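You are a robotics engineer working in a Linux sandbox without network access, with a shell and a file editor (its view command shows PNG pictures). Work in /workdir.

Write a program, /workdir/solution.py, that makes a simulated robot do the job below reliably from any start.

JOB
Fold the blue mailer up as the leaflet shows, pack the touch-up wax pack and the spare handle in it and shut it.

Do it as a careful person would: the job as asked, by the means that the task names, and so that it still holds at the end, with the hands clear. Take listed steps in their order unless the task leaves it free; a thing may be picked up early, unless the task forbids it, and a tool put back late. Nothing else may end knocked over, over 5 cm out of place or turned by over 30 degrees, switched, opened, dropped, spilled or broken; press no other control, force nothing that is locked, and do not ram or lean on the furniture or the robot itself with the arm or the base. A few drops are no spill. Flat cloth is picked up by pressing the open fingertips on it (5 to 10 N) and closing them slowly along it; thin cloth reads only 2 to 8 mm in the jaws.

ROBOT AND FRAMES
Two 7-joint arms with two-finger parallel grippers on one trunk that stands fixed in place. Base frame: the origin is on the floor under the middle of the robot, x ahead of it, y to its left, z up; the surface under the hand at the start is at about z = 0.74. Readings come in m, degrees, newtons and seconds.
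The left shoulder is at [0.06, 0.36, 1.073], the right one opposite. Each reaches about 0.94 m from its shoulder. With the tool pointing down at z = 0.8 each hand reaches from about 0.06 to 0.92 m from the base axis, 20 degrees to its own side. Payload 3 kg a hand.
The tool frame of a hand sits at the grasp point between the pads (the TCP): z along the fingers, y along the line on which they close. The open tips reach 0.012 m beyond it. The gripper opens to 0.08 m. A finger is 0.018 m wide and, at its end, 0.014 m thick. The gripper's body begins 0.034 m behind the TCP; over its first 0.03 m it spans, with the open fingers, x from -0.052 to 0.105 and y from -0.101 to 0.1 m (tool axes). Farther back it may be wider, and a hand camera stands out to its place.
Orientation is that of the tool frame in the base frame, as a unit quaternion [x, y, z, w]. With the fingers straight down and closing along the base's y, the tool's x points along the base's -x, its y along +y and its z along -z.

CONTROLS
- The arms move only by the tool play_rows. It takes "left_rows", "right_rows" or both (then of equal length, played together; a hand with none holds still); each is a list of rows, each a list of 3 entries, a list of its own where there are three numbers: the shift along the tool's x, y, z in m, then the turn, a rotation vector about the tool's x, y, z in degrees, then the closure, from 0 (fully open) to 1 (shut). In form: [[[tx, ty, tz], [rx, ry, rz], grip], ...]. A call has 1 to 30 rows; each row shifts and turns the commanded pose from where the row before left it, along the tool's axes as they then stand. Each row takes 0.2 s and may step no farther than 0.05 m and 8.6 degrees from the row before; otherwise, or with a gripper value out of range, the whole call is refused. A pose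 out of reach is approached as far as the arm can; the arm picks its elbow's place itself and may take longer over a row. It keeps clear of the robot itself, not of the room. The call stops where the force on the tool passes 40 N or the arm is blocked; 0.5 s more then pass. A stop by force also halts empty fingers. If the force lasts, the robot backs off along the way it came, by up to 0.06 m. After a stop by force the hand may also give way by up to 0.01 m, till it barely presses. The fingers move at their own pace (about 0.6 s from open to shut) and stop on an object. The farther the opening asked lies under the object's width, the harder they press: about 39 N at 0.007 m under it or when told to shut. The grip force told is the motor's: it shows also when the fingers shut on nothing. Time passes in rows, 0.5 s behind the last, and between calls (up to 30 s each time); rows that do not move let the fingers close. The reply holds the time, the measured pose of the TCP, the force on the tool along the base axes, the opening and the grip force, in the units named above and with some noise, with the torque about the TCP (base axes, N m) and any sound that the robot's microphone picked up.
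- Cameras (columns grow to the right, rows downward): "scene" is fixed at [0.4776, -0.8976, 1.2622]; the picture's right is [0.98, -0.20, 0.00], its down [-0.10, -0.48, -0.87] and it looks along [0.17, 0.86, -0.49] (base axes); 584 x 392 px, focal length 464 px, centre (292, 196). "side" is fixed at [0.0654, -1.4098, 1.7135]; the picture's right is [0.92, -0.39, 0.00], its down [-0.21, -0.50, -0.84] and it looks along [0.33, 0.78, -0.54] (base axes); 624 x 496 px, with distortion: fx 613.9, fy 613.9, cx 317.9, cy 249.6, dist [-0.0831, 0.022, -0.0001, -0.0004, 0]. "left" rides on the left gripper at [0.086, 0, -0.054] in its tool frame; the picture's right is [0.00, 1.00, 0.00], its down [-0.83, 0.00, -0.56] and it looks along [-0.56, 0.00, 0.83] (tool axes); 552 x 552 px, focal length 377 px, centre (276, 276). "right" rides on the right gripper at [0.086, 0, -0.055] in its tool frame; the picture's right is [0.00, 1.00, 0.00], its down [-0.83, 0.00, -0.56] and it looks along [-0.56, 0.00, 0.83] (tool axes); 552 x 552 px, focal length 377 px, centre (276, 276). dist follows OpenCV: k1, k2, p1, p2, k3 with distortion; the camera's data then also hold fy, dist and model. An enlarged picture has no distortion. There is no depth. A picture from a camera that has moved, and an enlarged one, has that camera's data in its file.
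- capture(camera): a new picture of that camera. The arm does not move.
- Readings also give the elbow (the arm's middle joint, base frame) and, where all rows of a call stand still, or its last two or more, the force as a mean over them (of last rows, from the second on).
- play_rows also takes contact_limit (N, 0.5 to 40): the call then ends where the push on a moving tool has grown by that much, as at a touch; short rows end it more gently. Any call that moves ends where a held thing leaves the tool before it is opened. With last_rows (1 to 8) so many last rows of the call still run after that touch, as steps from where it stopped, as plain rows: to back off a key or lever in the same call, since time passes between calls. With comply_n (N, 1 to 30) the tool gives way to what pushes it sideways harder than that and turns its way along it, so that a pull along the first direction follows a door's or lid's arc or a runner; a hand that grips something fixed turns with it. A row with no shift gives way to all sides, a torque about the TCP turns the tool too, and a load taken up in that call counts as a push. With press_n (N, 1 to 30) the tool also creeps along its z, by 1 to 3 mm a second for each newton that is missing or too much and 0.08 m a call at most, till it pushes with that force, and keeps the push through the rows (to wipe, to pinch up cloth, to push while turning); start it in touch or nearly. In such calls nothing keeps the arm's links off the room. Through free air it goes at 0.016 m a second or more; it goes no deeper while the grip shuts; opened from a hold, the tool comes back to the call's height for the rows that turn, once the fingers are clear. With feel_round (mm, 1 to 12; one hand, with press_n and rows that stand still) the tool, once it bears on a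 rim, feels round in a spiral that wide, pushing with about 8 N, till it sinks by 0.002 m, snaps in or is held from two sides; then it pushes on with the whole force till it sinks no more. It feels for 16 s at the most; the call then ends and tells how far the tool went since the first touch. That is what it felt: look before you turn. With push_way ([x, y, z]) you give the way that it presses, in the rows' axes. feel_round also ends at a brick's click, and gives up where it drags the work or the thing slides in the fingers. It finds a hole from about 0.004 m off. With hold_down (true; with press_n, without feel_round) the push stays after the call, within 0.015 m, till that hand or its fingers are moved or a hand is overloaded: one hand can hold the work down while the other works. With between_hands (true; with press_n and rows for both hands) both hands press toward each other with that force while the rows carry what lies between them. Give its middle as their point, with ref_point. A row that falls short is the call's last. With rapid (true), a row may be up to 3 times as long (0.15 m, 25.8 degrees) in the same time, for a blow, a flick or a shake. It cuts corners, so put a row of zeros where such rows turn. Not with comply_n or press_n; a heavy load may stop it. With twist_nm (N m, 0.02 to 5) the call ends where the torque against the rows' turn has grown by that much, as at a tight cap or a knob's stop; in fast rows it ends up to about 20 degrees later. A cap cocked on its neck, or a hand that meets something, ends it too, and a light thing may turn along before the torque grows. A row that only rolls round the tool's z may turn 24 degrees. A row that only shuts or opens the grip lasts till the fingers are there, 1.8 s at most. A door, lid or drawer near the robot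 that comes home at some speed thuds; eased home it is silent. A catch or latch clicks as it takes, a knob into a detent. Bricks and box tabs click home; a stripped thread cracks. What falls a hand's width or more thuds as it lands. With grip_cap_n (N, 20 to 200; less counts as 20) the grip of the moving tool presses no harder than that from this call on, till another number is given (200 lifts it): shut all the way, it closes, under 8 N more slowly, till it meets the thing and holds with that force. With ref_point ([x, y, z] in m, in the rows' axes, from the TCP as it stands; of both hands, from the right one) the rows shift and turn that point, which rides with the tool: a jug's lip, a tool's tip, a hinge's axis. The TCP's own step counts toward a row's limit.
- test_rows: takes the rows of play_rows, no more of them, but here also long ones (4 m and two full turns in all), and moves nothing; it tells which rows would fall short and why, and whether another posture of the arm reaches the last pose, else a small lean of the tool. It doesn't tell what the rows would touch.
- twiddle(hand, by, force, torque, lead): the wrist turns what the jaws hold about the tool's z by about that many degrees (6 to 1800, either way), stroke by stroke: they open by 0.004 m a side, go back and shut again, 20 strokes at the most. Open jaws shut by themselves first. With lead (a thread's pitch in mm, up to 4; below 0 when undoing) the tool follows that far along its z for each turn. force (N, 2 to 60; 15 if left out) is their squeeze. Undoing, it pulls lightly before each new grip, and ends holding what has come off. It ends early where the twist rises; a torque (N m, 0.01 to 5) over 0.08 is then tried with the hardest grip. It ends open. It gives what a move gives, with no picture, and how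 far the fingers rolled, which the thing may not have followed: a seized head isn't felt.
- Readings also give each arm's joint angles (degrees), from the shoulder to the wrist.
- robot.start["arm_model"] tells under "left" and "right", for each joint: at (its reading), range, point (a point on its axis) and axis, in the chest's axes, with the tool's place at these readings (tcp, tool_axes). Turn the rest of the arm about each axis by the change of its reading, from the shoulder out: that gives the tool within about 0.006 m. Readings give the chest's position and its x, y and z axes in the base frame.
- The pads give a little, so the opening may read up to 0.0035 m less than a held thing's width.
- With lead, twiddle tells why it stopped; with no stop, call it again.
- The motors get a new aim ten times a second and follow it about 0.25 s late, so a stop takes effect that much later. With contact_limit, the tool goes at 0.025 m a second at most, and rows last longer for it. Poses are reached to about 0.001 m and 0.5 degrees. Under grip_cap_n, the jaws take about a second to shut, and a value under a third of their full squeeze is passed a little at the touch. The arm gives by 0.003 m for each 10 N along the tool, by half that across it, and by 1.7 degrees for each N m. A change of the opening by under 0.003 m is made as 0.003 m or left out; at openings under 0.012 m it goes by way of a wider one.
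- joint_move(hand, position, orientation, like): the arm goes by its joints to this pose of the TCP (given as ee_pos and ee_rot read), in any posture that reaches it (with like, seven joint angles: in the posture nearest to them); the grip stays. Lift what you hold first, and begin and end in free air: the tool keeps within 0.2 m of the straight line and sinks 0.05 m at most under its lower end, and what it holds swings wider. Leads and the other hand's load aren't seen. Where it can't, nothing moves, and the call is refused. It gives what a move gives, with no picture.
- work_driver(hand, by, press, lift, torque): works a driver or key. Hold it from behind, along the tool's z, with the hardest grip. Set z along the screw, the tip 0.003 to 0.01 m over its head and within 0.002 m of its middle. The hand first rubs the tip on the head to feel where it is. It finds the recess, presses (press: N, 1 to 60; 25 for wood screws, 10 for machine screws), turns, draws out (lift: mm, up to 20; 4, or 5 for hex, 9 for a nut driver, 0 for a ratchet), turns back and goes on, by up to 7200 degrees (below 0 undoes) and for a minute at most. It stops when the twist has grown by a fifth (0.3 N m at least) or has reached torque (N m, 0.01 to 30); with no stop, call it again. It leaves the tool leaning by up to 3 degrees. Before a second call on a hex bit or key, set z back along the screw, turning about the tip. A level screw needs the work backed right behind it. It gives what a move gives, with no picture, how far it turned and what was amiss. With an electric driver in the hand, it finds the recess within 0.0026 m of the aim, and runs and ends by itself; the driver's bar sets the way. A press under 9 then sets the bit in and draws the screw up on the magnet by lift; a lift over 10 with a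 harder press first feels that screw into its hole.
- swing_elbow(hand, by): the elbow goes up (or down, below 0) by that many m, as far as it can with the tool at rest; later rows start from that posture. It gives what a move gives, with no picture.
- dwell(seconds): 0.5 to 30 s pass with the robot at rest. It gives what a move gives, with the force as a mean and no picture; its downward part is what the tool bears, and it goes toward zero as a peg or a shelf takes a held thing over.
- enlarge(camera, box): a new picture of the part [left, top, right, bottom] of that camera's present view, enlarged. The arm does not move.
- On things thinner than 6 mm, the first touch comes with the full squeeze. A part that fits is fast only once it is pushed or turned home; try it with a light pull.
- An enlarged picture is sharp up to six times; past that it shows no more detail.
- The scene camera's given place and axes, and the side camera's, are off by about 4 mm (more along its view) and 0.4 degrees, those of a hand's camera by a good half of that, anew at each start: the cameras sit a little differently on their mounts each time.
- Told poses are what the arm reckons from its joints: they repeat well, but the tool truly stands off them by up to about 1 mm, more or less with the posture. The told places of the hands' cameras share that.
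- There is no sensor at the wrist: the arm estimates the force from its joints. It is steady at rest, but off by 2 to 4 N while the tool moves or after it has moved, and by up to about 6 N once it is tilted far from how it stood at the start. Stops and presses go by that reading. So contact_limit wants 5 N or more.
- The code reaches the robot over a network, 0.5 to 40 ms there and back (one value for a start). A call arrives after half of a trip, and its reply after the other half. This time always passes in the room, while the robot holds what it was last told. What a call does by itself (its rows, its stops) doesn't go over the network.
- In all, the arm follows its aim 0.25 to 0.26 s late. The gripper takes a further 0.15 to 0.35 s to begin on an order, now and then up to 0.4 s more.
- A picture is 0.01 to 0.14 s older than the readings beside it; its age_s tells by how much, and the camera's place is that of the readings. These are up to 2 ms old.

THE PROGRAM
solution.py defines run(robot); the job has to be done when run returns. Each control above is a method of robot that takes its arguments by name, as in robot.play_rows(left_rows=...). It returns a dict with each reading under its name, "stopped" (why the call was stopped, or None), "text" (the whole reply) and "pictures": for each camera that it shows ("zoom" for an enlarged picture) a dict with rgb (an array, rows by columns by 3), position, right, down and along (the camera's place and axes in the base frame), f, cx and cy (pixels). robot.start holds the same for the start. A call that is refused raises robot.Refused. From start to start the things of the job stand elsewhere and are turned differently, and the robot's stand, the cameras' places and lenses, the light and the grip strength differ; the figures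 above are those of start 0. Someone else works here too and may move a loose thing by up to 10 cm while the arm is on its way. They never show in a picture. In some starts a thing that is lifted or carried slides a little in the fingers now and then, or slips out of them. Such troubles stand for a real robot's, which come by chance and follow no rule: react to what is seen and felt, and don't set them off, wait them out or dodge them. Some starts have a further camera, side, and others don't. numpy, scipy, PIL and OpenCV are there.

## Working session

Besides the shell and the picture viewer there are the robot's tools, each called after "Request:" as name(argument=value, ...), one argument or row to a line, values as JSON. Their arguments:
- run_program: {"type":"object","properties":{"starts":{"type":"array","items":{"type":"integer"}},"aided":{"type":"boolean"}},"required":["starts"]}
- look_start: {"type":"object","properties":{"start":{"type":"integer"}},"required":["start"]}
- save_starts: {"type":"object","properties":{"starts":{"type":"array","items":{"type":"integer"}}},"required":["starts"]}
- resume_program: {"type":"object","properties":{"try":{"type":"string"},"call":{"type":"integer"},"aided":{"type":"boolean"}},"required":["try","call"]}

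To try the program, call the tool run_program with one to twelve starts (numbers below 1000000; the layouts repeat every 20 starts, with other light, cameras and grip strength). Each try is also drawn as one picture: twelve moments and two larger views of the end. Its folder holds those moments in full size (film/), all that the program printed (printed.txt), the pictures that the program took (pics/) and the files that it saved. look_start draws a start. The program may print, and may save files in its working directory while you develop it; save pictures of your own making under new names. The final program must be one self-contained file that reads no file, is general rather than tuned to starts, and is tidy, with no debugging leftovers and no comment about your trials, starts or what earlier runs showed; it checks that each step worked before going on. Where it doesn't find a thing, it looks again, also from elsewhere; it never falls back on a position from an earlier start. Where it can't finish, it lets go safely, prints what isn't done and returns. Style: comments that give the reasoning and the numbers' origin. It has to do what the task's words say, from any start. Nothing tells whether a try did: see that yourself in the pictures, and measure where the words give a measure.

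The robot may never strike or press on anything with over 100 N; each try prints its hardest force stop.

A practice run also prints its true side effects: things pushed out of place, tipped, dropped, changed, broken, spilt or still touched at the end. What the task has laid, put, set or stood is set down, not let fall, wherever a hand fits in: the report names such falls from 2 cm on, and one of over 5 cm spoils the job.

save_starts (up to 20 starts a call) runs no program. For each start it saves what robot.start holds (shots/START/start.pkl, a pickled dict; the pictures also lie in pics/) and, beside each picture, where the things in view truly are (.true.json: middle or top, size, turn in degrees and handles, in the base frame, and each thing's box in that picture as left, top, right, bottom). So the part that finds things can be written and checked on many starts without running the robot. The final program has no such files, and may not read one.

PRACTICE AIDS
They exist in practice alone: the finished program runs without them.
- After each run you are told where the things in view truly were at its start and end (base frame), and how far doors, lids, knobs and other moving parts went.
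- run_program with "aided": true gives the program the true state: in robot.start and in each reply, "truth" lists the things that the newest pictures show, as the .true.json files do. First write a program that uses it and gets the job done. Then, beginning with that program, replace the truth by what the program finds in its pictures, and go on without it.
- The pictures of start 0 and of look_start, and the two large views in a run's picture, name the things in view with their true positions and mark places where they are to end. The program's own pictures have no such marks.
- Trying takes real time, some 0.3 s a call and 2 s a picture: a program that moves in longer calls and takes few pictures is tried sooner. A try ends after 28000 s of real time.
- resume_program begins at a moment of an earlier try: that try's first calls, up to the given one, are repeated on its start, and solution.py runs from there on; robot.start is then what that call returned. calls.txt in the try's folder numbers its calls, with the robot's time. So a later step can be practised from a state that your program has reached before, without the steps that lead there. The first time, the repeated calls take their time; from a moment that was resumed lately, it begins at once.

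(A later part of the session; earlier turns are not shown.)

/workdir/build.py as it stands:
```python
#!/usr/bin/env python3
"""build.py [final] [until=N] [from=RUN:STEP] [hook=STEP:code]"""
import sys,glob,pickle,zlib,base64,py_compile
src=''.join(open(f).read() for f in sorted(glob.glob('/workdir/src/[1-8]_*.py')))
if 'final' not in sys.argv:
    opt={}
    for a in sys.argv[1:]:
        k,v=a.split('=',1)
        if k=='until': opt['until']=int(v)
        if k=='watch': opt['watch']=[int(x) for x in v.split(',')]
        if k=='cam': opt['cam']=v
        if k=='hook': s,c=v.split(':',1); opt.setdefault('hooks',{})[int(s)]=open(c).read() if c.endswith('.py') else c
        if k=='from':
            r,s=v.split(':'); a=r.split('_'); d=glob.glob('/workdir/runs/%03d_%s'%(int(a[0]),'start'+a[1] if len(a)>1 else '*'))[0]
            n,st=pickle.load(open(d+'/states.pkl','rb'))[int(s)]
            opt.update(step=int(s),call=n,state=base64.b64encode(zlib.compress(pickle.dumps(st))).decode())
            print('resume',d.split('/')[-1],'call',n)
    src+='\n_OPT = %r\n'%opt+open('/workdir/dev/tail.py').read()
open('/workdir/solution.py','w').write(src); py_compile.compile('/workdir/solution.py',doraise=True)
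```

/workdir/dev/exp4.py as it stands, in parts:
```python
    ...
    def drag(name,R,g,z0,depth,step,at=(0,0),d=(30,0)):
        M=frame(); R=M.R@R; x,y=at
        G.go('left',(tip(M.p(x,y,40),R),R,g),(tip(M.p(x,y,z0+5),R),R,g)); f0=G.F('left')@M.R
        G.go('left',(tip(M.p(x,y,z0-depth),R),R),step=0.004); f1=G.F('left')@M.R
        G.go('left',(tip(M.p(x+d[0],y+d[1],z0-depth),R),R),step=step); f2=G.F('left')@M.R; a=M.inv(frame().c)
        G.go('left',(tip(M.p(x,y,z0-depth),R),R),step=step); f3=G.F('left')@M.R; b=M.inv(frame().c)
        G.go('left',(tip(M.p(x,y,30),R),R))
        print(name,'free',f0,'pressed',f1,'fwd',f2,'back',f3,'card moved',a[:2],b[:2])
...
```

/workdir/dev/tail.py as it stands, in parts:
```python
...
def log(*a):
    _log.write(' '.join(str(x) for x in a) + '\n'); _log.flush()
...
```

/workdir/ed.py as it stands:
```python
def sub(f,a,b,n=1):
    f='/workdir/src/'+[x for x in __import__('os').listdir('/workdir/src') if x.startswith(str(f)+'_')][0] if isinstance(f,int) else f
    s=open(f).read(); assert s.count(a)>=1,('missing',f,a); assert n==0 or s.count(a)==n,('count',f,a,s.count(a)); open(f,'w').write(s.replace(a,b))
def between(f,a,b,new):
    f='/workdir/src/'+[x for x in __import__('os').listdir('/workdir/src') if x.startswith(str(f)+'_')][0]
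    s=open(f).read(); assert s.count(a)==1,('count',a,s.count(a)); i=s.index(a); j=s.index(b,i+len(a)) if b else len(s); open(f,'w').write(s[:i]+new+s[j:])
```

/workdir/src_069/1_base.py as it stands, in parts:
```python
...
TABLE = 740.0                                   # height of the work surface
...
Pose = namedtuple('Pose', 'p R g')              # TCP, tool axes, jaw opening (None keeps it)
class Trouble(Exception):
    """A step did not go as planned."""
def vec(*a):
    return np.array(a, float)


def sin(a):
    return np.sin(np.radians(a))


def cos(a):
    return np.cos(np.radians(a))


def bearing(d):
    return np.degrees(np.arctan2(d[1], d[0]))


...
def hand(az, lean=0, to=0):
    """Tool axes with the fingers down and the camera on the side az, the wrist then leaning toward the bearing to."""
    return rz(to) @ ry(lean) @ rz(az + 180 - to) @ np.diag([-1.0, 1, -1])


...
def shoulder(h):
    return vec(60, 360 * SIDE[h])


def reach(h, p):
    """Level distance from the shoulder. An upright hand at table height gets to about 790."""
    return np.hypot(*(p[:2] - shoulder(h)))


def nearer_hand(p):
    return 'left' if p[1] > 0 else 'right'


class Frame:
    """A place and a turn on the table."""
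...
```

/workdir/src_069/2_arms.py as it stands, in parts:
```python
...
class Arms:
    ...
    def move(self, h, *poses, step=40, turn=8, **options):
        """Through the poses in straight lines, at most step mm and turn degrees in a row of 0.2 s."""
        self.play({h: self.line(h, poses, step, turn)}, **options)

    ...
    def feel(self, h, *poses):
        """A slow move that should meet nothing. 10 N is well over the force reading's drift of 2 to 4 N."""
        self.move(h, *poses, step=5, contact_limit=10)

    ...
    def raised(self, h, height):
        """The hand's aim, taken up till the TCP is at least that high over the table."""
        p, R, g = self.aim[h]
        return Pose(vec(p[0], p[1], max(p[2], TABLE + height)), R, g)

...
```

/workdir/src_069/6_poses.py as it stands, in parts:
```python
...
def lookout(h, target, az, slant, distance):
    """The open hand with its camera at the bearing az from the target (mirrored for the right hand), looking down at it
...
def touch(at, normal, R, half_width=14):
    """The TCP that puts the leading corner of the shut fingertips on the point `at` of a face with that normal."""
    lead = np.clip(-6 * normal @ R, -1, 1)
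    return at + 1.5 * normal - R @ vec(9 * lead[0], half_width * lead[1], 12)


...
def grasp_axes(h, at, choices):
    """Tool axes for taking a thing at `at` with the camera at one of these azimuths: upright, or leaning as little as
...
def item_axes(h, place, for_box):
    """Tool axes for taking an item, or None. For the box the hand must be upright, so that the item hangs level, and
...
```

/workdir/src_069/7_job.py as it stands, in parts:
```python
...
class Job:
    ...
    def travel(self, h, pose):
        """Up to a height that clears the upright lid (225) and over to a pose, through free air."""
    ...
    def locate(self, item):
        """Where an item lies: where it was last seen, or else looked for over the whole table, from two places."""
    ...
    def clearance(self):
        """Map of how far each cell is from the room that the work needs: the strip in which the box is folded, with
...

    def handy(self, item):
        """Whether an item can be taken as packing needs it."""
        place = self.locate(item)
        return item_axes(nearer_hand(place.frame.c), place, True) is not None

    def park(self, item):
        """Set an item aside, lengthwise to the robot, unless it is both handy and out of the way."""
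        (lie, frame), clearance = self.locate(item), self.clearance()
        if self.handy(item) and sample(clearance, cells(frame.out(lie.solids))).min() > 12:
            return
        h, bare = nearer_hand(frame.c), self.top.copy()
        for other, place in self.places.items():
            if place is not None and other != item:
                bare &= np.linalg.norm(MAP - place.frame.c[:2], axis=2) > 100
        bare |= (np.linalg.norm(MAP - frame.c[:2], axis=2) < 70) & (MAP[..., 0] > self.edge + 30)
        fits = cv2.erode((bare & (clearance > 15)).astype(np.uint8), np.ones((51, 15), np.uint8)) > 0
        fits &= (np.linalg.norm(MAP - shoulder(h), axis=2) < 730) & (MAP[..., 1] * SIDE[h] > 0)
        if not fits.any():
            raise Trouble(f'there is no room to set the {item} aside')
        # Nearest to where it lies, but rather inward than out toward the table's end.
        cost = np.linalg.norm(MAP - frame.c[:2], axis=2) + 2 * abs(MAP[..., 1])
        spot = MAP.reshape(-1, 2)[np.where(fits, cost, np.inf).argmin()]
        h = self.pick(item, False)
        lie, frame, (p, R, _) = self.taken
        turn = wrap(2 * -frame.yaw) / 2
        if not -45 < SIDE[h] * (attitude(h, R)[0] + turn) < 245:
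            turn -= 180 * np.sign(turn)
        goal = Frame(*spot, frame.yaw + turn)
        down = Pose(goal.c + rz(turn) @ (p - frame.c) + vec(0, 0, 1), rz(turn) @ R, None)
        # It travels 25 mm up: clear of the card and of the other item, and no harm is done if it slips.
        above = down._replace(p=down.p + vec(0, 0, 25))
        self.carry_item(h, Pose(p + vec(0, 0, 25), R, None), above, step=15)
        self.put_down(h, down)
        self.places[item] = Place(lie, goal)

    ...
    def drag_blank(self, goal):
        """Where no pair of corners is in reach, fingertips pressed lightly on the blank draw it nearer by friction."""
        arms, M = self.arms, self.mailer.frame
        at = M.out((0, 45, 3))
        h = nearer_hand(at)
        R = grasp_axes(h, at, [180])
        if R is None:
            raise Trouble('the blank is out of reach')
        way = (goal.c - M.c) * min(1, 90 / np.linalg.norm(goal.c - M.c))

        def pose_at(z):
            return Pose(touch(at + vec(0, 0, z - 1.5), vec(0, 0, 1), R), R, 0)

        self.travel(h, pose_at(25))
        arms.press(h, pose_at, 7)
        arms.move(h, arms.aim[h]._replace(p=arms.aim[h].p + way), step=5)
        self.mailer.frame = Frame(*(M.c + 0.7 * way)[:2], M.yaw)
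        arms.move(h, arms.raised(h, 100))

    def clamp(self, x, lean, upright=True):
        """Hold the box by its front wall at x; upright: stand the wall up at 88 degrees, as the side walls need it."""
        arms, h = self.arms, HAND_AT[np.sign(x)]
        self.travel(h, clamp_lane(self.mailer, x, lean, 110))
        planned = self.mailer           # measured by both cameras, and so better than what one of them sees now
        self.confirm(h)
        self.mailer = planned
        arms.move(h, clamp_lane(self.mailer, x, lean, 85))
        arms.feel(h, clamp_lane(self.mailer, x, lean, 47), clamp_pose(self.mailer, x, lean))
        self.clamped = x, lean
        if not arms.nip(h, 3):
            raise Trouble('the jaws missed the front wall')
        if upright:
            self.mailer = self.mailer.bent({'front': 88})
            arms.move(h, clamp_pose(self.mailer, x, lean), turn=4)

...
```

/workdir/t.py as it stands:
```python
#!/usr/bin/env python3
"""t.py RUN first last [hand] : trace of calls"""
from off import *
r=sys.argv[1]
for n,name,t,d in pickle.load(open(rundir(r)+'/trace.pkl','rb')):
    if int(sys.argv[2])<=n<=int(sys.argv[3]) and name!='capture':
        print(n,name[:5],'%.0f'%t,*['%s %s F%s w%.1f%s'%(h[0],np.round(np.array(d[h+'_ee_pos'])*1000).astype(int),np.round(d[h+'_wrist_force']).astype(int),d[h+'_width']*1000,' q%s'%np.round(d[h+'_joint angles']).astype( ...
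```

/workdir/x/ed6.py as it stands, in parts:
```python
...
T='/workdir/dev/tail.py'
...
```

View /workdir/runs/069_start54/film.png

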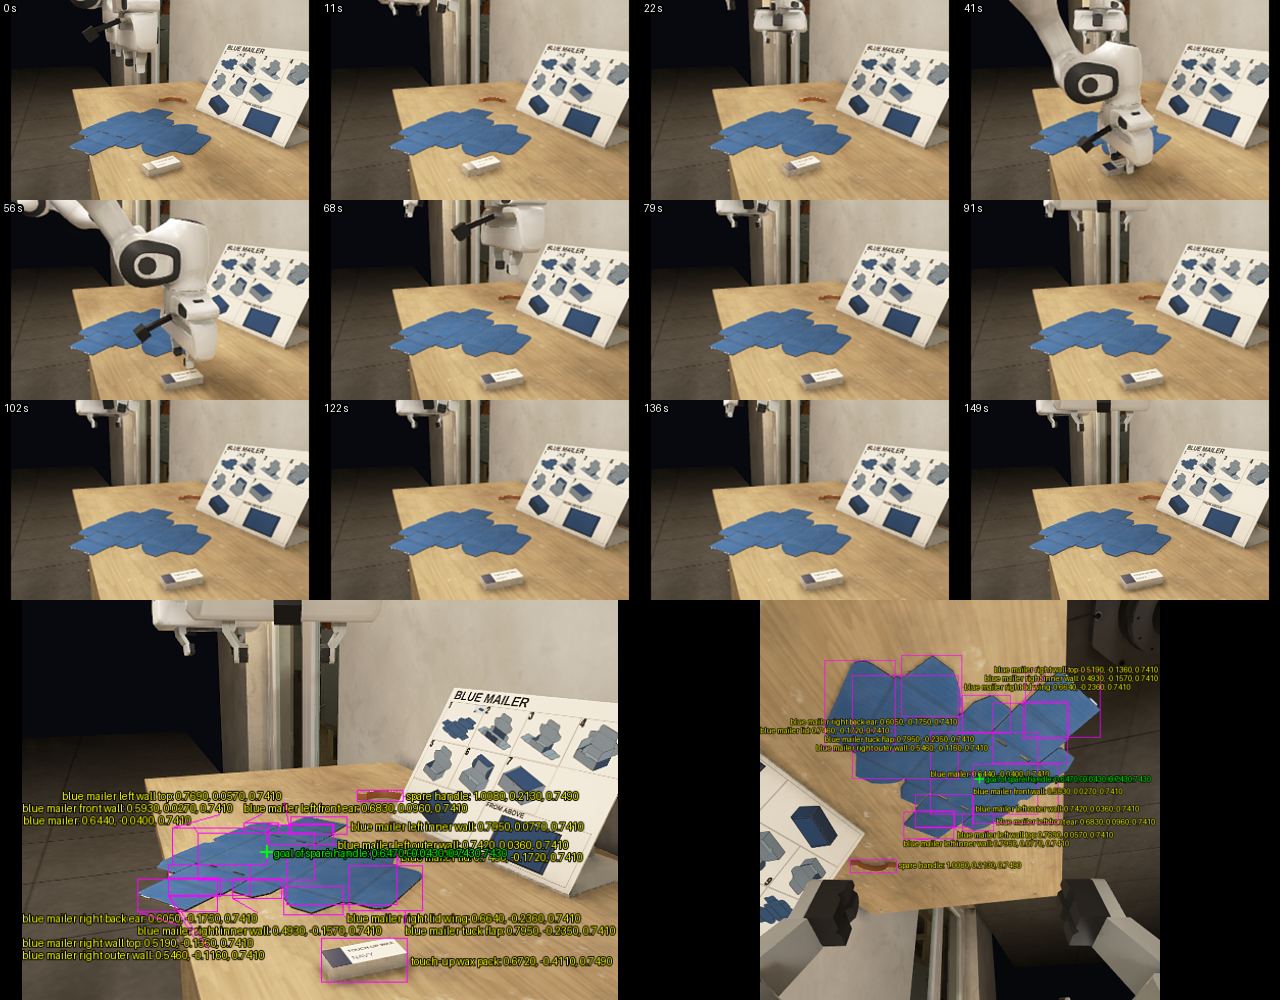

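```bash
cd /workdir && sed -n 1,45p kin.py | cut -c1-200
```

```text
"""offline kinematics and clearance checks (development only)"""
import numpy as np,pickle
from scipy.spatial.transform import Rotation as Rot
_S=pickle.load(open('/workdir/shots/17/start.pkl','rb')); AM=_S['arm_model']; CH=np.array(_S['chest position'])
def _rot(a,t):
    K=np.array([[0,-a[2],a[1]],[a[2],0,-a[0]],[-a[1],a[0],0]]); return np.eye(3)+np.sin(t)*K+(1-np.cos(t))*K@K
class Arm:
    def __init__(s,h):
        m=AM[h]; s.q0=np.radians(m['at']); s.lim=np.radians(m['range']); s.pt=np.array(m['point'])+CH
        s.ax=np.array(m['axis']); s.ax/=np.linalg.norm(s.ax,axis=1)[:,None]; s.tcp=np.array(m['tcp'])+CH; s.R0=Rot.from_matrix(np.array(m['tool_axes']).T).as_matrix()
    def fk(s,q):
        R=np.eye(3); t=np.zeros(3); P=[];A=[]
        for i in range(7):
            p=R@s.pt[i]+t; a=R@s.ax[i]; P.append(p);A.append(a); Q=_rot(a,q[i]-s.q0[i]); R=Q@R; t=Q@(t-p)+p
        return R@s.tcp+t,R@s.R0,np.array(P),np.array(A)
    def ik(s,p,R,q,n=60):
        q=q.copy(); mid=s.lim.mean(1); half=(s.lim[:,1]-s.lim[:,0])/2
        for it in range(n):
            x,Q,P,A=s.fk(q); e=np.r_[p-x,0.3*Rot.from_matrix(R@Q.T).as_rotvec()]
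            J=np.vstack([np.cross(A,x-P).T,0.3*A.T]); Ji=J.T@np.linalg.inv(J@J.T+1e-4*np.eye(6))
            u=(q-mid)/half; g=-0.25*u**7; g[2]-=0.03*q[2]
            dq=Ji@e+((np.eye(7)-np.linalg.pinv(J)@J)@g if it<n-8 else 0); dq*=min(1,0.15/max(1e-9,abs(dq).max()))
            q=np.clip(q+dq,s.lim[:,0],s.lim[:,1])
        x,Q,P,A=s.fk(q); return q,np.linalg.norm(p-x)*1000+np.degrees(Rot.from_matrix(R@Q.T).magnitude())*3
    def solve(s,p,R):
        out=[]
        for q7 in (-150,-60,20,100):
            q=s.q0.copy(); q[6]=np.radians(q7); q,e=s.ik(p,R,q,90)
            if e<1 and not any(abs(q-o).max()<0.3 for o in out): out.append(q)
        return out
ARM={h:Arm(h) for h in('left','right')}
```

```bash
cd /workdir && cat > x/h1.py <<'E'
arms=job.arms; h='left'; psi=-8
job.travel(h, lookout(h, vec(800,260,TABLE),0,-0,420)._replace(R=hand(psi,20,psi+180),p=vec(780,260,TABLE+280)))
for lean in (25,30,35,40,45,50):
    R=hand(psi,lean,psi+180); last=None
    for r in range(860,960,5):
        at=vec(60+r*cos(psi),360+r*sin(psi),TABLE+18)
        goal=Pose(touch(at-vec(0,0,1.5),vec(0,0,1),R),R,0)
        a=arms.aim[h]; turn=np.degrees(Rotation.from_matrix(a.R.T@R).as_rotvec())
        t=job.robot.test_rows(left_rows=[[(a.R.T@(goal.p-a.p)/1000).tolist(),turn.tolist(),1.0]])['text']
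        if last is None: last=t; log(lean,r,t[:150])
        elif t!=last: log(lean,r,t[:220]); break
raise _Enough
E
./build.py from=69_54:2 hook=2:x/h1.py
```

```text
resume 069_start54 call 39
```

Request:
resume_program(
  try="069_start54",
  call=39,
  aided=true,
)

```text
start 54: the program ran to its end; ended at 55 s after 44 calls; force stops 0; side effects: none; picture: runs/070_start54/film.png
truly, at the start (base frame, m): blue mailer middle [0.644, -0.04, 0.741], turned -142.0 degrees; touch-up wax pack middle [0.649, -0.34, 0.749], turned 10.0 degrees; blue mailer inside top [0.647, -0.043, 0.743], turned -142.0 degrees; spare handle middle [0.91, 0.211, 0.749], turned 156.0 degrees; blue mailer left front ear middle [0.683, 0.096, 0.741], turned to -0.0 degrees (shut 90.0, open 0.0); blue mailer right lid wing middle [0.664, -0.236, 0.741], turned to 0.0 degrees (shut 90.0, open 0.0); blue mailer front wall middle [0.593, 0.027, 0.741], turned to 0.0 degrees (shut 90.0, open 0.0); blue mailer right back ear middle [0.605, -0.175, 0.741], turned to 0.0 degrees (shut 90.0, open 0.0); blue mailer left outer wall middle [0.742, 0.036, 0.741], turned to -0.0 degrees (shut 90.0, open 0.0); blue mailer left wall top middle [0.769, 0.057, 0.741], turned to 0.0 degrees (shut 90.0, open 0.0); blue mailer left inner wall middle [0.795, 0.077, 0.741], turned to 0.0 degrees (shut 90.0, open 0.0); blue mailer right inner wall middle [0.493, -0.157, 0.741], turned to 0.0 degrees (shut 90.0, open 0.0); blue mailer right wall top middle [0.519, -0.136, 0.741], turned to 0.0 degrees (shut 90.0, open 0.0); blue mailer right outer wall middle [0.546, -0.116, 0.741], turned to -0.0 degrees (shut 90.0, open 0.0); blue mailer lid middle [0.746, -0.172, 0.741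], turned to -0.0 degrees (shut 90.0, open 0.0); blue mailer tuck flap middle [0.795, -0.235, 0.741], turned to -0.0 degrees (shut 90.0, open 0.0)
truly, at the end (base frame, m): blue mailer middle [0.644, -0.04, 0.741], turned -142.0 degrees; touch-up wax pack middle [0.672, -0.411, 0.749], turned 0.0 degrees; blue mailer inside top [0.647, -0.043, 0.743], turned -142.0 degrees; spare handle middle [0.91, 0.211, 0.749], turned 156.0 degrees; blue mailer right lid wing middle [0.664, -0.236, 0.741], turned to 0.0 degrees (shut 90.0, open 0.0); blue mailer tuck flap middle [0.795, -0.235, 0.741], turned to -0.0 degrees (shut 90.0, open 0.0); blue mailer right back ear middle [0.605, -0.175, 0.741], turned to 0.0 degrees (shut 90.0, open 0.0); blue mailer lid middle [0.746, -0.172, 0.741], turned to -0.0 degrees (shut 90.0, open 0.0); blue mailer back wall middle [0.696, -0.107, 0.741], turned to -0.0 degrees (shut 90.0, open 0.0); blue mailer right inner wall middle [0.493, -0.157, 0.741], turned to 0.0 degrees (shut 90.0, open 0.0); blue mailer right wall top middle [0.519, -0.136, 0.741], turned to 0.0 degrees (shut 90.0, open 0.0); blue mailer right outer wall middle [0.546, -0.116, 0.741], turned to -0.0 degrees (shut 90.0, open 0.0); blue mailer left inner wall middle [0.795, 0.077, 0.741], turned to 0.0 degrees (shut 90.0, open 0.0); blue mailer left front ear middle [0.683, 0.096, 0.741], turned to -0.0 degrees (shut 90.0, open 0.0); blue mailer left wall top middle [0.769, 0.057, 0.741], turned to 0.0 degrees (shut 90.0, open 0.0); blue mailer left lid wing middle [0.829, -0.109, 0.741], turned to 0.0 degrees (shut 90.0, open 0.0)
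truly, parts that move: blue mailer left front ear turns from 90 (shut) to 0 (open) degrees: -0 at the start, -0 to -0 on the way, -0 at the end; blue mailer right lid wing turns from 90 (shut) to 0 (open) degrees: 0 at the start, 0 to 0 on the way, 0 at the end; blue mailer front wall turns from 90 (shut) to 0 (open) degrees: 0 at the start, 0 to 0 on the way, 0 at the end; blue mailer right back ear turns from 90 (shut) to 0 (open) degrees: 0 at the start, 0 to 0 on the way, 0 at the end; blue mailer left outer wall turns from 90 (shut) to 0 (open) degrees: -0 at the start, -0 to -0 on the way, -0 at the end; blue mailer left wall top turns from 90 (shut) to 0 (open) degrees: 0 at the start, 0 to 0 on the way, 0 at the end; blue mailer left inner wall turns from 90 (shut) to 0 (open) degrees: 0 at the start, 0 to 0 on the way, 0 at the end; blue mailer right inner wall turns from 90 (shut) to 0 (open) degrees: 0 at the start, 0 to 0 on the way, 0 at the end
```

```bash
cd /workdir && ./L - 40 | cut -c1-260
```

```text
/workdir/runs/070_start54
== 2 setting the handle aside  #39 t=51 peak=2
25 860 every row is in reach
25 870 left hand would fall short: row 1 (row 1: the arm is stretched; short by 0.004 m and 0.0 degrees; no clear posture reaches the last pose from here)
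30 860 every row is in reach
30 885 left hand would fall short: row 1 (row 1: the arm is stretched; short by 0.01 m and 0.0 degrees; no clear posture reaches the last pose from here)
35 860 every row is in reach
35 890 left hand would fall short: row 1 (row 1: the arm is stretched; short by 0.005 m and 0.0 degrees; no clear posture reaches the last pose from here)
40 860 every row is in reach
40 895 left hand would fall short: row 1 (row 1: the arm is stretched; short by 0.004 m and 0.0 degrees; no clear posture reaches the last pose from here)
45 860 every row is in reach
45 900 left hand would fall short: row 1 (row 1: the arm is stretched; short by 0.005 m and 0.0 degrees; no clear posture reaches the last pose from here)
50 860 every row is in reach
50 905 left hand would fall short: row 1 (row 1: the arm is stretched; short by 0.008 m and 1.0 degrees; no clear posture reaches the last pose from here)
END #83 t=54 peak=2 cpu=0
```

```bash
cd /workdir && cat > x/ed4.py <<'E'
from ed import *
sub(7,'''    def handy(self, item):
''','''    def drag(self, h, at, R, way):
        """Press the shut fingertips on a thing's top at `at` and draw it along by friction. 2 mm deep makes some 7 N."""
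        arms = self.arms

        def pose_at(z):
            return Pose(touch(at + vec(0, 0, z - 1.5), vec(0, 0, 1), R), R, 0)

        self.travel(h, pose_at(25))
        arms.feel(h, pose_at(2))
        arms.move(h, pose_at(-2), step=2)
        arms.move(h, arms.aim[h]._replace(p=arms.aim[h].p + way), step=5)
        arms.move(h, arms.raised(h, 100))

    def draw_nearer(self, item):
        """Draw an item in by its nearest corner. A hand that leans 48 degrees reaches farthest: 897, by test_rows."""
        lie, frame = self.locate(item)
        h = nearer_hand(frame.c)
        piece = min(frame.out(lie.solids), key=lambda corners: min(reach(h, p) for p in corners))
        corner = min(piece, key=lambda p: reach(h, p))
        if reach(h, corner) > 897:
            raise Trouble(f'the {item} is out of reach')
        az = bearing(corner[:2] - shoulder(h))
        out = vec(cos(az), sin(az), 0)
        at = vec(*shoulder(h), piece[:, 2].max()) + out * min(reach(h, corner) + 10, 897)
        self.places[item] = None
        self.drag(h, at, hand(az, 48, az + 180), -110 * out)

    def handy(self, item, for_box=True):
''')
sub(7,'''        """Whether an item can be taken as packing needs it."""
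        place = self.locate(item)
        return item_axes(nearer_hand(place.frame.c), place, True) is not None
''','''        """Whether an item can be taken as packing needs it, or else at all."""
        place = self.locate(item)
        return item_axes(nearer_hand(place.frame.c), place, for_box) is not None
''')
sub(7,'''        (lie, frame), clearance = self.locate(item), self.clearance()
''','''        if not self.handy(item, False):
            self.draw_nearer(item)
        (lie, frame), clearance = self.locate(item), self.clearance()
''')
between(7,'''        """Where no pair of corners is in reach, fingertips''','''    def clamp(self''','''        """Where no pair of corners is in reach, one hand draws the blank nearer; it follows by about 0.7."""
        M = self.mailer.frame
        at = M.out((0, 45, 3))
        h = nearer_hand(at)
        R = grasp_axes(h, at, [180])
        if R is None:
            raise Trouble('the blank is out of reach')
        way = (goal.c - M.c) * min(1, 90 / np.linalg.norm(goal.c - M.c))
        self.drag(h, at, R, way)
        self.mailer.frame = Frame(*(M.c + 0.7 * way)[:2], M.yaw)

''')
E
./r x/ed4.py; grep -l "drag" runs/*/log.txt | head -3; head -5 runs/069_start54/log.txt | cut -c1-100; grep -n "" runs/069_start54/calls.txt | sed -n 39,50p | cut -c1-110; ./build.py from=69_54:2 until=4
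```

```text
runs/009_start4/log.txt
== 0 finding the blank  #0 t=0 peak=0
  v0,1,2,3,4,5 wax pack 0 (649.7 -340.2 9.9) 0.96 ([0.649, -0.34, 0.749], 10.0)
  v0,1,2,3,4,5 wax pack 1 (646.2 -337.2 21.2) 0.70 ([0.649, -0.34, 0.749], 10.0)
  v0,1,2,3,4,5 handle 2 (909.4 211.0 155.5) 0.89 ([0.91, 0.211, 0.749], 156.0)
  v0,1,2,3,4,5 handle 3 (908.0 203.3 155.6) 0.45 ([0.91, 0.211, 0.749], 156.0)
39:39 50.9 s play_rows
40:40 56.2 s play_rows
41:41 57.2 s dwell
42:42 57.2 s capture
43:43 59.9 s play_rows
44:44 61.2 s play_rows
45:45 63.5 s play_rows
46:46 64.8 s play_rows
47:47 67.7 s play_rows
48:48 68.4 s play_rows
49:49 69.8 s joint_move
50:50 71.7 s play_rows
resume 069_start54 call 39
```

Request:
resume_program(
  try="069_start54",
  call=39,
  aided=true,
)

```text
start 54: the program ran to its end; ended at 320 s after 162 calls; force stops 0; side effects: none; picture: runs/071_start54/film.png
truly, at the start (base frame, m): blue mailer middle [0.644, -0.04, 0.741], turned -142.0 degrees; touch-up wax pack middle [0.649, -0.34, 0.749], turned 10.0 degrees; blue mailer inside top [0.647, -0.043, 0.743], turned -142.0 degrees; spare handle middle [0.91, 0.211, 0.749], turned 156.0 degrees; blue mailer left front ear middle [0.683, 0.096, 0.741], turned to -0.0 degrees (shut 90.0, open 0.0); blue mailer right lid wing middle [0.664, -0.236, 0.741], turned to 0.0 degrees (shut 90.0, open 0.0); blue mailer front wall middle [0.593, 0.027, 0.741], turned to 0.0 degrees (shut 90.0, open 0.0); blue mailer right back ear middle [0.605, -0.175, 0.741], turned to 0.0 degrees (shut 90.0, open 0.0); blue mailer left outer wall middle [0.742, 0.036, 0.741], turned to -0.0 degrees (shut 90.0, open 0.0); blue mailer left wall top middle [0.769, 0.057, 0.741], turned to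 0.0 degrees (shut 90.0, open 0.0); blue mailer left inner wall middle [0.795, 0.077, 0.741], turned to 0.0 degrees (shut 90.0, open 0.0); blue mailer right inner wall middle [0.493, -0.157, 0.741], turned to 0.0 degrees (shut 90.0, open 0.0); blue mailer right wall top middle [0.519, -0.136, 0.741], turned to 0.0 degrees (shut 90.0, open 0.0); blue mailer right outer wall middle [0.546, -0.116, 0.741], turned to -0.0 degrees (shut 90.0, open 0.0); blue mailer lid middle [0.746, -0.172, 0.741], turned to -0.0 degrees (shut 90.0, open 0.0); blue mailer tuck flap middle [0.795, -0.235, 0.741], turned to -0.0 degrees (shut 90.0, open 0.0)
truly, at the end (base frame, m): blue mailer middle [0.644, -0.04, 0.741], turned -142.0 degrees; touch-up wax pack middle [0.672, -0.411, 0.749], turned 0.0 degrees; blue mailer inside top [0.647, -0.043, 0.743], turned -142.0 degrees; spare handle middle [1.008, 0.214, 0.749], turned 156.0 degrees; blue mailer left front ear middle [0.683, 0.096, 0.741], turned to -0.0 degrees (shut 90.0, open 0.0); blue mailer right lid wing middle [0.664, -0.236, 0.741], turned to 0.0 degrees (shut 90.0, open 0.0); blue mailer front wall middle [0.593, 0.027, 0.741], turned to 0.0 degrees (shut 90.0, open 0.0); blue mailer right back ear middle [0.605, -0.175, 0.741], turned to 0.0 degrees (shut 90.0, open 0.0); blue mailer left outer wall middle [0.742, 0.036, 0.741], turned to -0.0 degrees (shut 90.0, open 0.0); blue mailer left wall top middle [0.769, 0.057, 0.741], turned to 0.0 degrees (shut 90.0, open 0.0); blue mailer lid middle [0.746, -0.172, 0.741], turned to -0.0 degrees (shut 90.0, open 0.0); blue mailer right inner wall middle [0.493, -0.157, 0.741], turned to 0.0 degrees (shut 90.0, open 0.0); blue mailer left inner wall middle [0.795,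 0.077, 0.741], turned to 0.0 degrees (shut 90.0, open 0.0); blue mailer tuck flap middle [0.795, -0.235, 0.741], turned to -0.0 degrees (shut 90.0, open 0.0); blue mailer right wall top middle [0.519, -0.136, 0.741], turned to 0.0 degrees (shut 90.0, open 0.0); blue mailer right outer wall middle [0.546, -0.116, 0.741], turned to -0.0 degrees (shut 90.0, open 0.0)
truly, parts that move: blue mailer left front ear turns from 90 (shut) to 0 (open) degrees: -0 at the start, -0 to -0 on the way, -0 at the end; blue mailer right lid wing turns from 90 (shut) to 0 (open) degrees: 0 at the start, 0 to 0 on the way, 0 at the end; blue mailer front wall turns from 90 (shut) to 0 (open) degrees: 0 at the start, 0 to 0 on the way, 0 at the end; blue mailer right back ear turns from 90 (shut) to 0 (open) degrees: 0 at the start, 0 to 0 on the way, 0 at the end; blue mailer left outer wall turns from 90 (shut) to 0 (open) degrees: -0 at the start, -0 to -0 on the way, -0 at the end; blue mailer left wall top turns from 90 (shut) to 0 (open) degrees: 0 at the start, 0 to 0 on the way, 0 at the end; blue mailer left inner wall turns from 90 (shut) to 0 (open) degrees: 0 at the start, 0 to 0 on the way, 0 at the end; blue mailer right inner wall turns from 90 (shut) to 0 (open) degrees: 0 at the start, 0 to 0 on the way, 0 at the end
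setting the handle aside: the handle is out of reach
setting the handle aside: the handle is out of reach
setting the handle aside: the handle is out of reach
setting the handle aside: the handle is out of reach
setting the handle aside: the handle is out of reach
Not done: setting the handle aside, folding the front wall, starting t
```

```bash
cd /workdir; ./L - 40 | cut -c1-160 | grep -v "handle 3"; ./t.py - 55 72 left | cut -c1-80
```

```text
/workdir/runs/071_start54
== 2 setting the handle aside  #39 t=51 peak=2
  v0 handle 2 (1007.4 213.7 156.2) 0.95 ([1.008, 0.214, 0.749], 156.0)
PRINT setting the handle aside: the handle is out of reach
  v1,2,3,4 handle 2 (1006.8 213.7 155.5) 0.89 ([1.008, 0.214, 0.749], 156.0)
  v5,6,7,8 handle 2 (1006.6 213.6 155.6) 0.90 ([1.008, 0.214, 0.749], 156.0)
PRINT setting the handle aside: the handle is out of reach
  v9,10,11,12 handle 2 (1006.5 213.7 155.6) 0.88 ([1.008, 0.214, 0.749], 156.0)
  v13,14,15,16 handle 2 (1006.1 213.9 156.1) 0.87 ([1.008, 0.214, 0.749], 156.0)
PRINT setting the handle aside: the handle is out of reach
  v17,18,19,20 handle 2 (1006.9 213.7 155.6) 0.87 ([1.008, 0.214, 0.749], 156.0)
  v21,22,23,24 handle 2 (1006.5 213.7 155.7) 0.88 ([1.008, 0.214, 0.749], 156.0)
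PRINT setting the handle aside: the handle is out of reach
  v25,26,27,28 handle 2 (1006.1 214.0 156.0) 0.88 ([1.008, 0.214, 0.749], 156.0)
  v29,30,31,32 handle 2 (1006.4 214.0 155.4) 0.88 ([1.008, 0.214, 0.749], 156.0)
PRINT setting the handle aside: the handle is out of reach
PRINT Not done: setting the handle aside, folding the front wall, starting the back wall, folding the back
END #201 t=320 peak=6 cpu=6
56 play_ 78 l [ 614  150 1081] F[-2  1  1] w79.9
57 joint 80 l [ 614  150 1081] F[-1  1  1] w79.9
58 play_ 83 l [ 613  150 1082] F[0 0 1] w79.9
59 joint 84 l [ 613  150 1082] F[-1  1  1] w79.9
60 dwell 85 l [ 613  150 1082] F[0 0 1] w79.9
62 dwell 86 l [ 613  150 1082] F[-1  0  1] w79.9
64 play_ 93 l [944 223 798] F[-2  0  1] w0.0
65 play_ 94 l [943 225 797] F[-3  0  0] w0.0
66 play_ 95 l [944 224 775] F[-2  0  1] w0.0
67 play_ 96 l [944 224 773] F[-3 -1  5] w0.0
68 play_ 101 l [836 241 772] F[-2 -1  0] w0.0
69 play_ 102 l [836 241 840] F[-2 -1  0] w0.0
70 play_ 108 l [ 629  318 1094] F[0 0 1] w79.9
71 play_ 110 l [ 572  340 1119] F[0 1 2] w79.9
72 play_ 114 l [ 573  340 1119] F[0 2 1] w79.9
```

```bash
cd /workdir; ls; wc -l src/*; cat build.py
```

```text
L
S
__pycache__
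build.py
chk.py
dev
ed.py
f.py
geo.py
kin.py
mk.sh
off.py
p.py
pics
r
runs
scan.py
shots
show.sh
solution.py
src
src_050
src_060
src_064
src_067
src_069
start0
t.py
tools.py
v.py
view
w.py
x
  119 src/1_base.py
  157 src/2_arms.py
  108 src/3_model.py
  188 src/4_vision.py
  197 src/5_table.py
  222 src/6_poses.py
  814 src/7_job.py
   10 src/8_run.py
 1815 total
#!/usr/bin/env python3
"""build.py [final] [until=N] [from=RUN:STEP] [hook=STEP:code]"""
import sys,glob,pickle,zlib,base64,py_compile
src=''.join(open(f).read() for f in sorted(glob.glob('/workdir/src/[1-8]_*.py')))
if 'final' not in sys.argv:
    opt={}
    for a in sys.argv[1:]:
        k,v=a.split('=',1)
        if k=='until': opt['until']=int(v)
        if k=='watch': opt['watch']=[int(x) for x in v.split(',')]
        if k=='cam': opt['cam']=v
        if k=='hook': s,c=v.split(':',1); opt.setdefault('hooks',{})[int(s)]=open(c).read() if c.endswith('.py') else c
        if k=='from':
            r,s=v.split(':'); a=r.split('_'); d=glob.glob('/workdir/runs/%03d_%s'%(int(a[0]),'start'+a[1] if len(a)>1 else '*'))[0]
            n,st=pickle.load(open(d+'/states.pkl','rb'))[int(s)]
            opt.update(step=int(s),call=n,state=base64.b64encode(zlib.compress(pickle.dumps(st))).decode())
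            print('resume',d.split('/')[-1],'call',n)
    src+='\n_OPT = %r\n'%opt+open('/workdir/dev/tail.py').read()
open('/workdir/solution.py','w').write(src); py_compile.compile('/workdir/solution.py',doraise=True)
```

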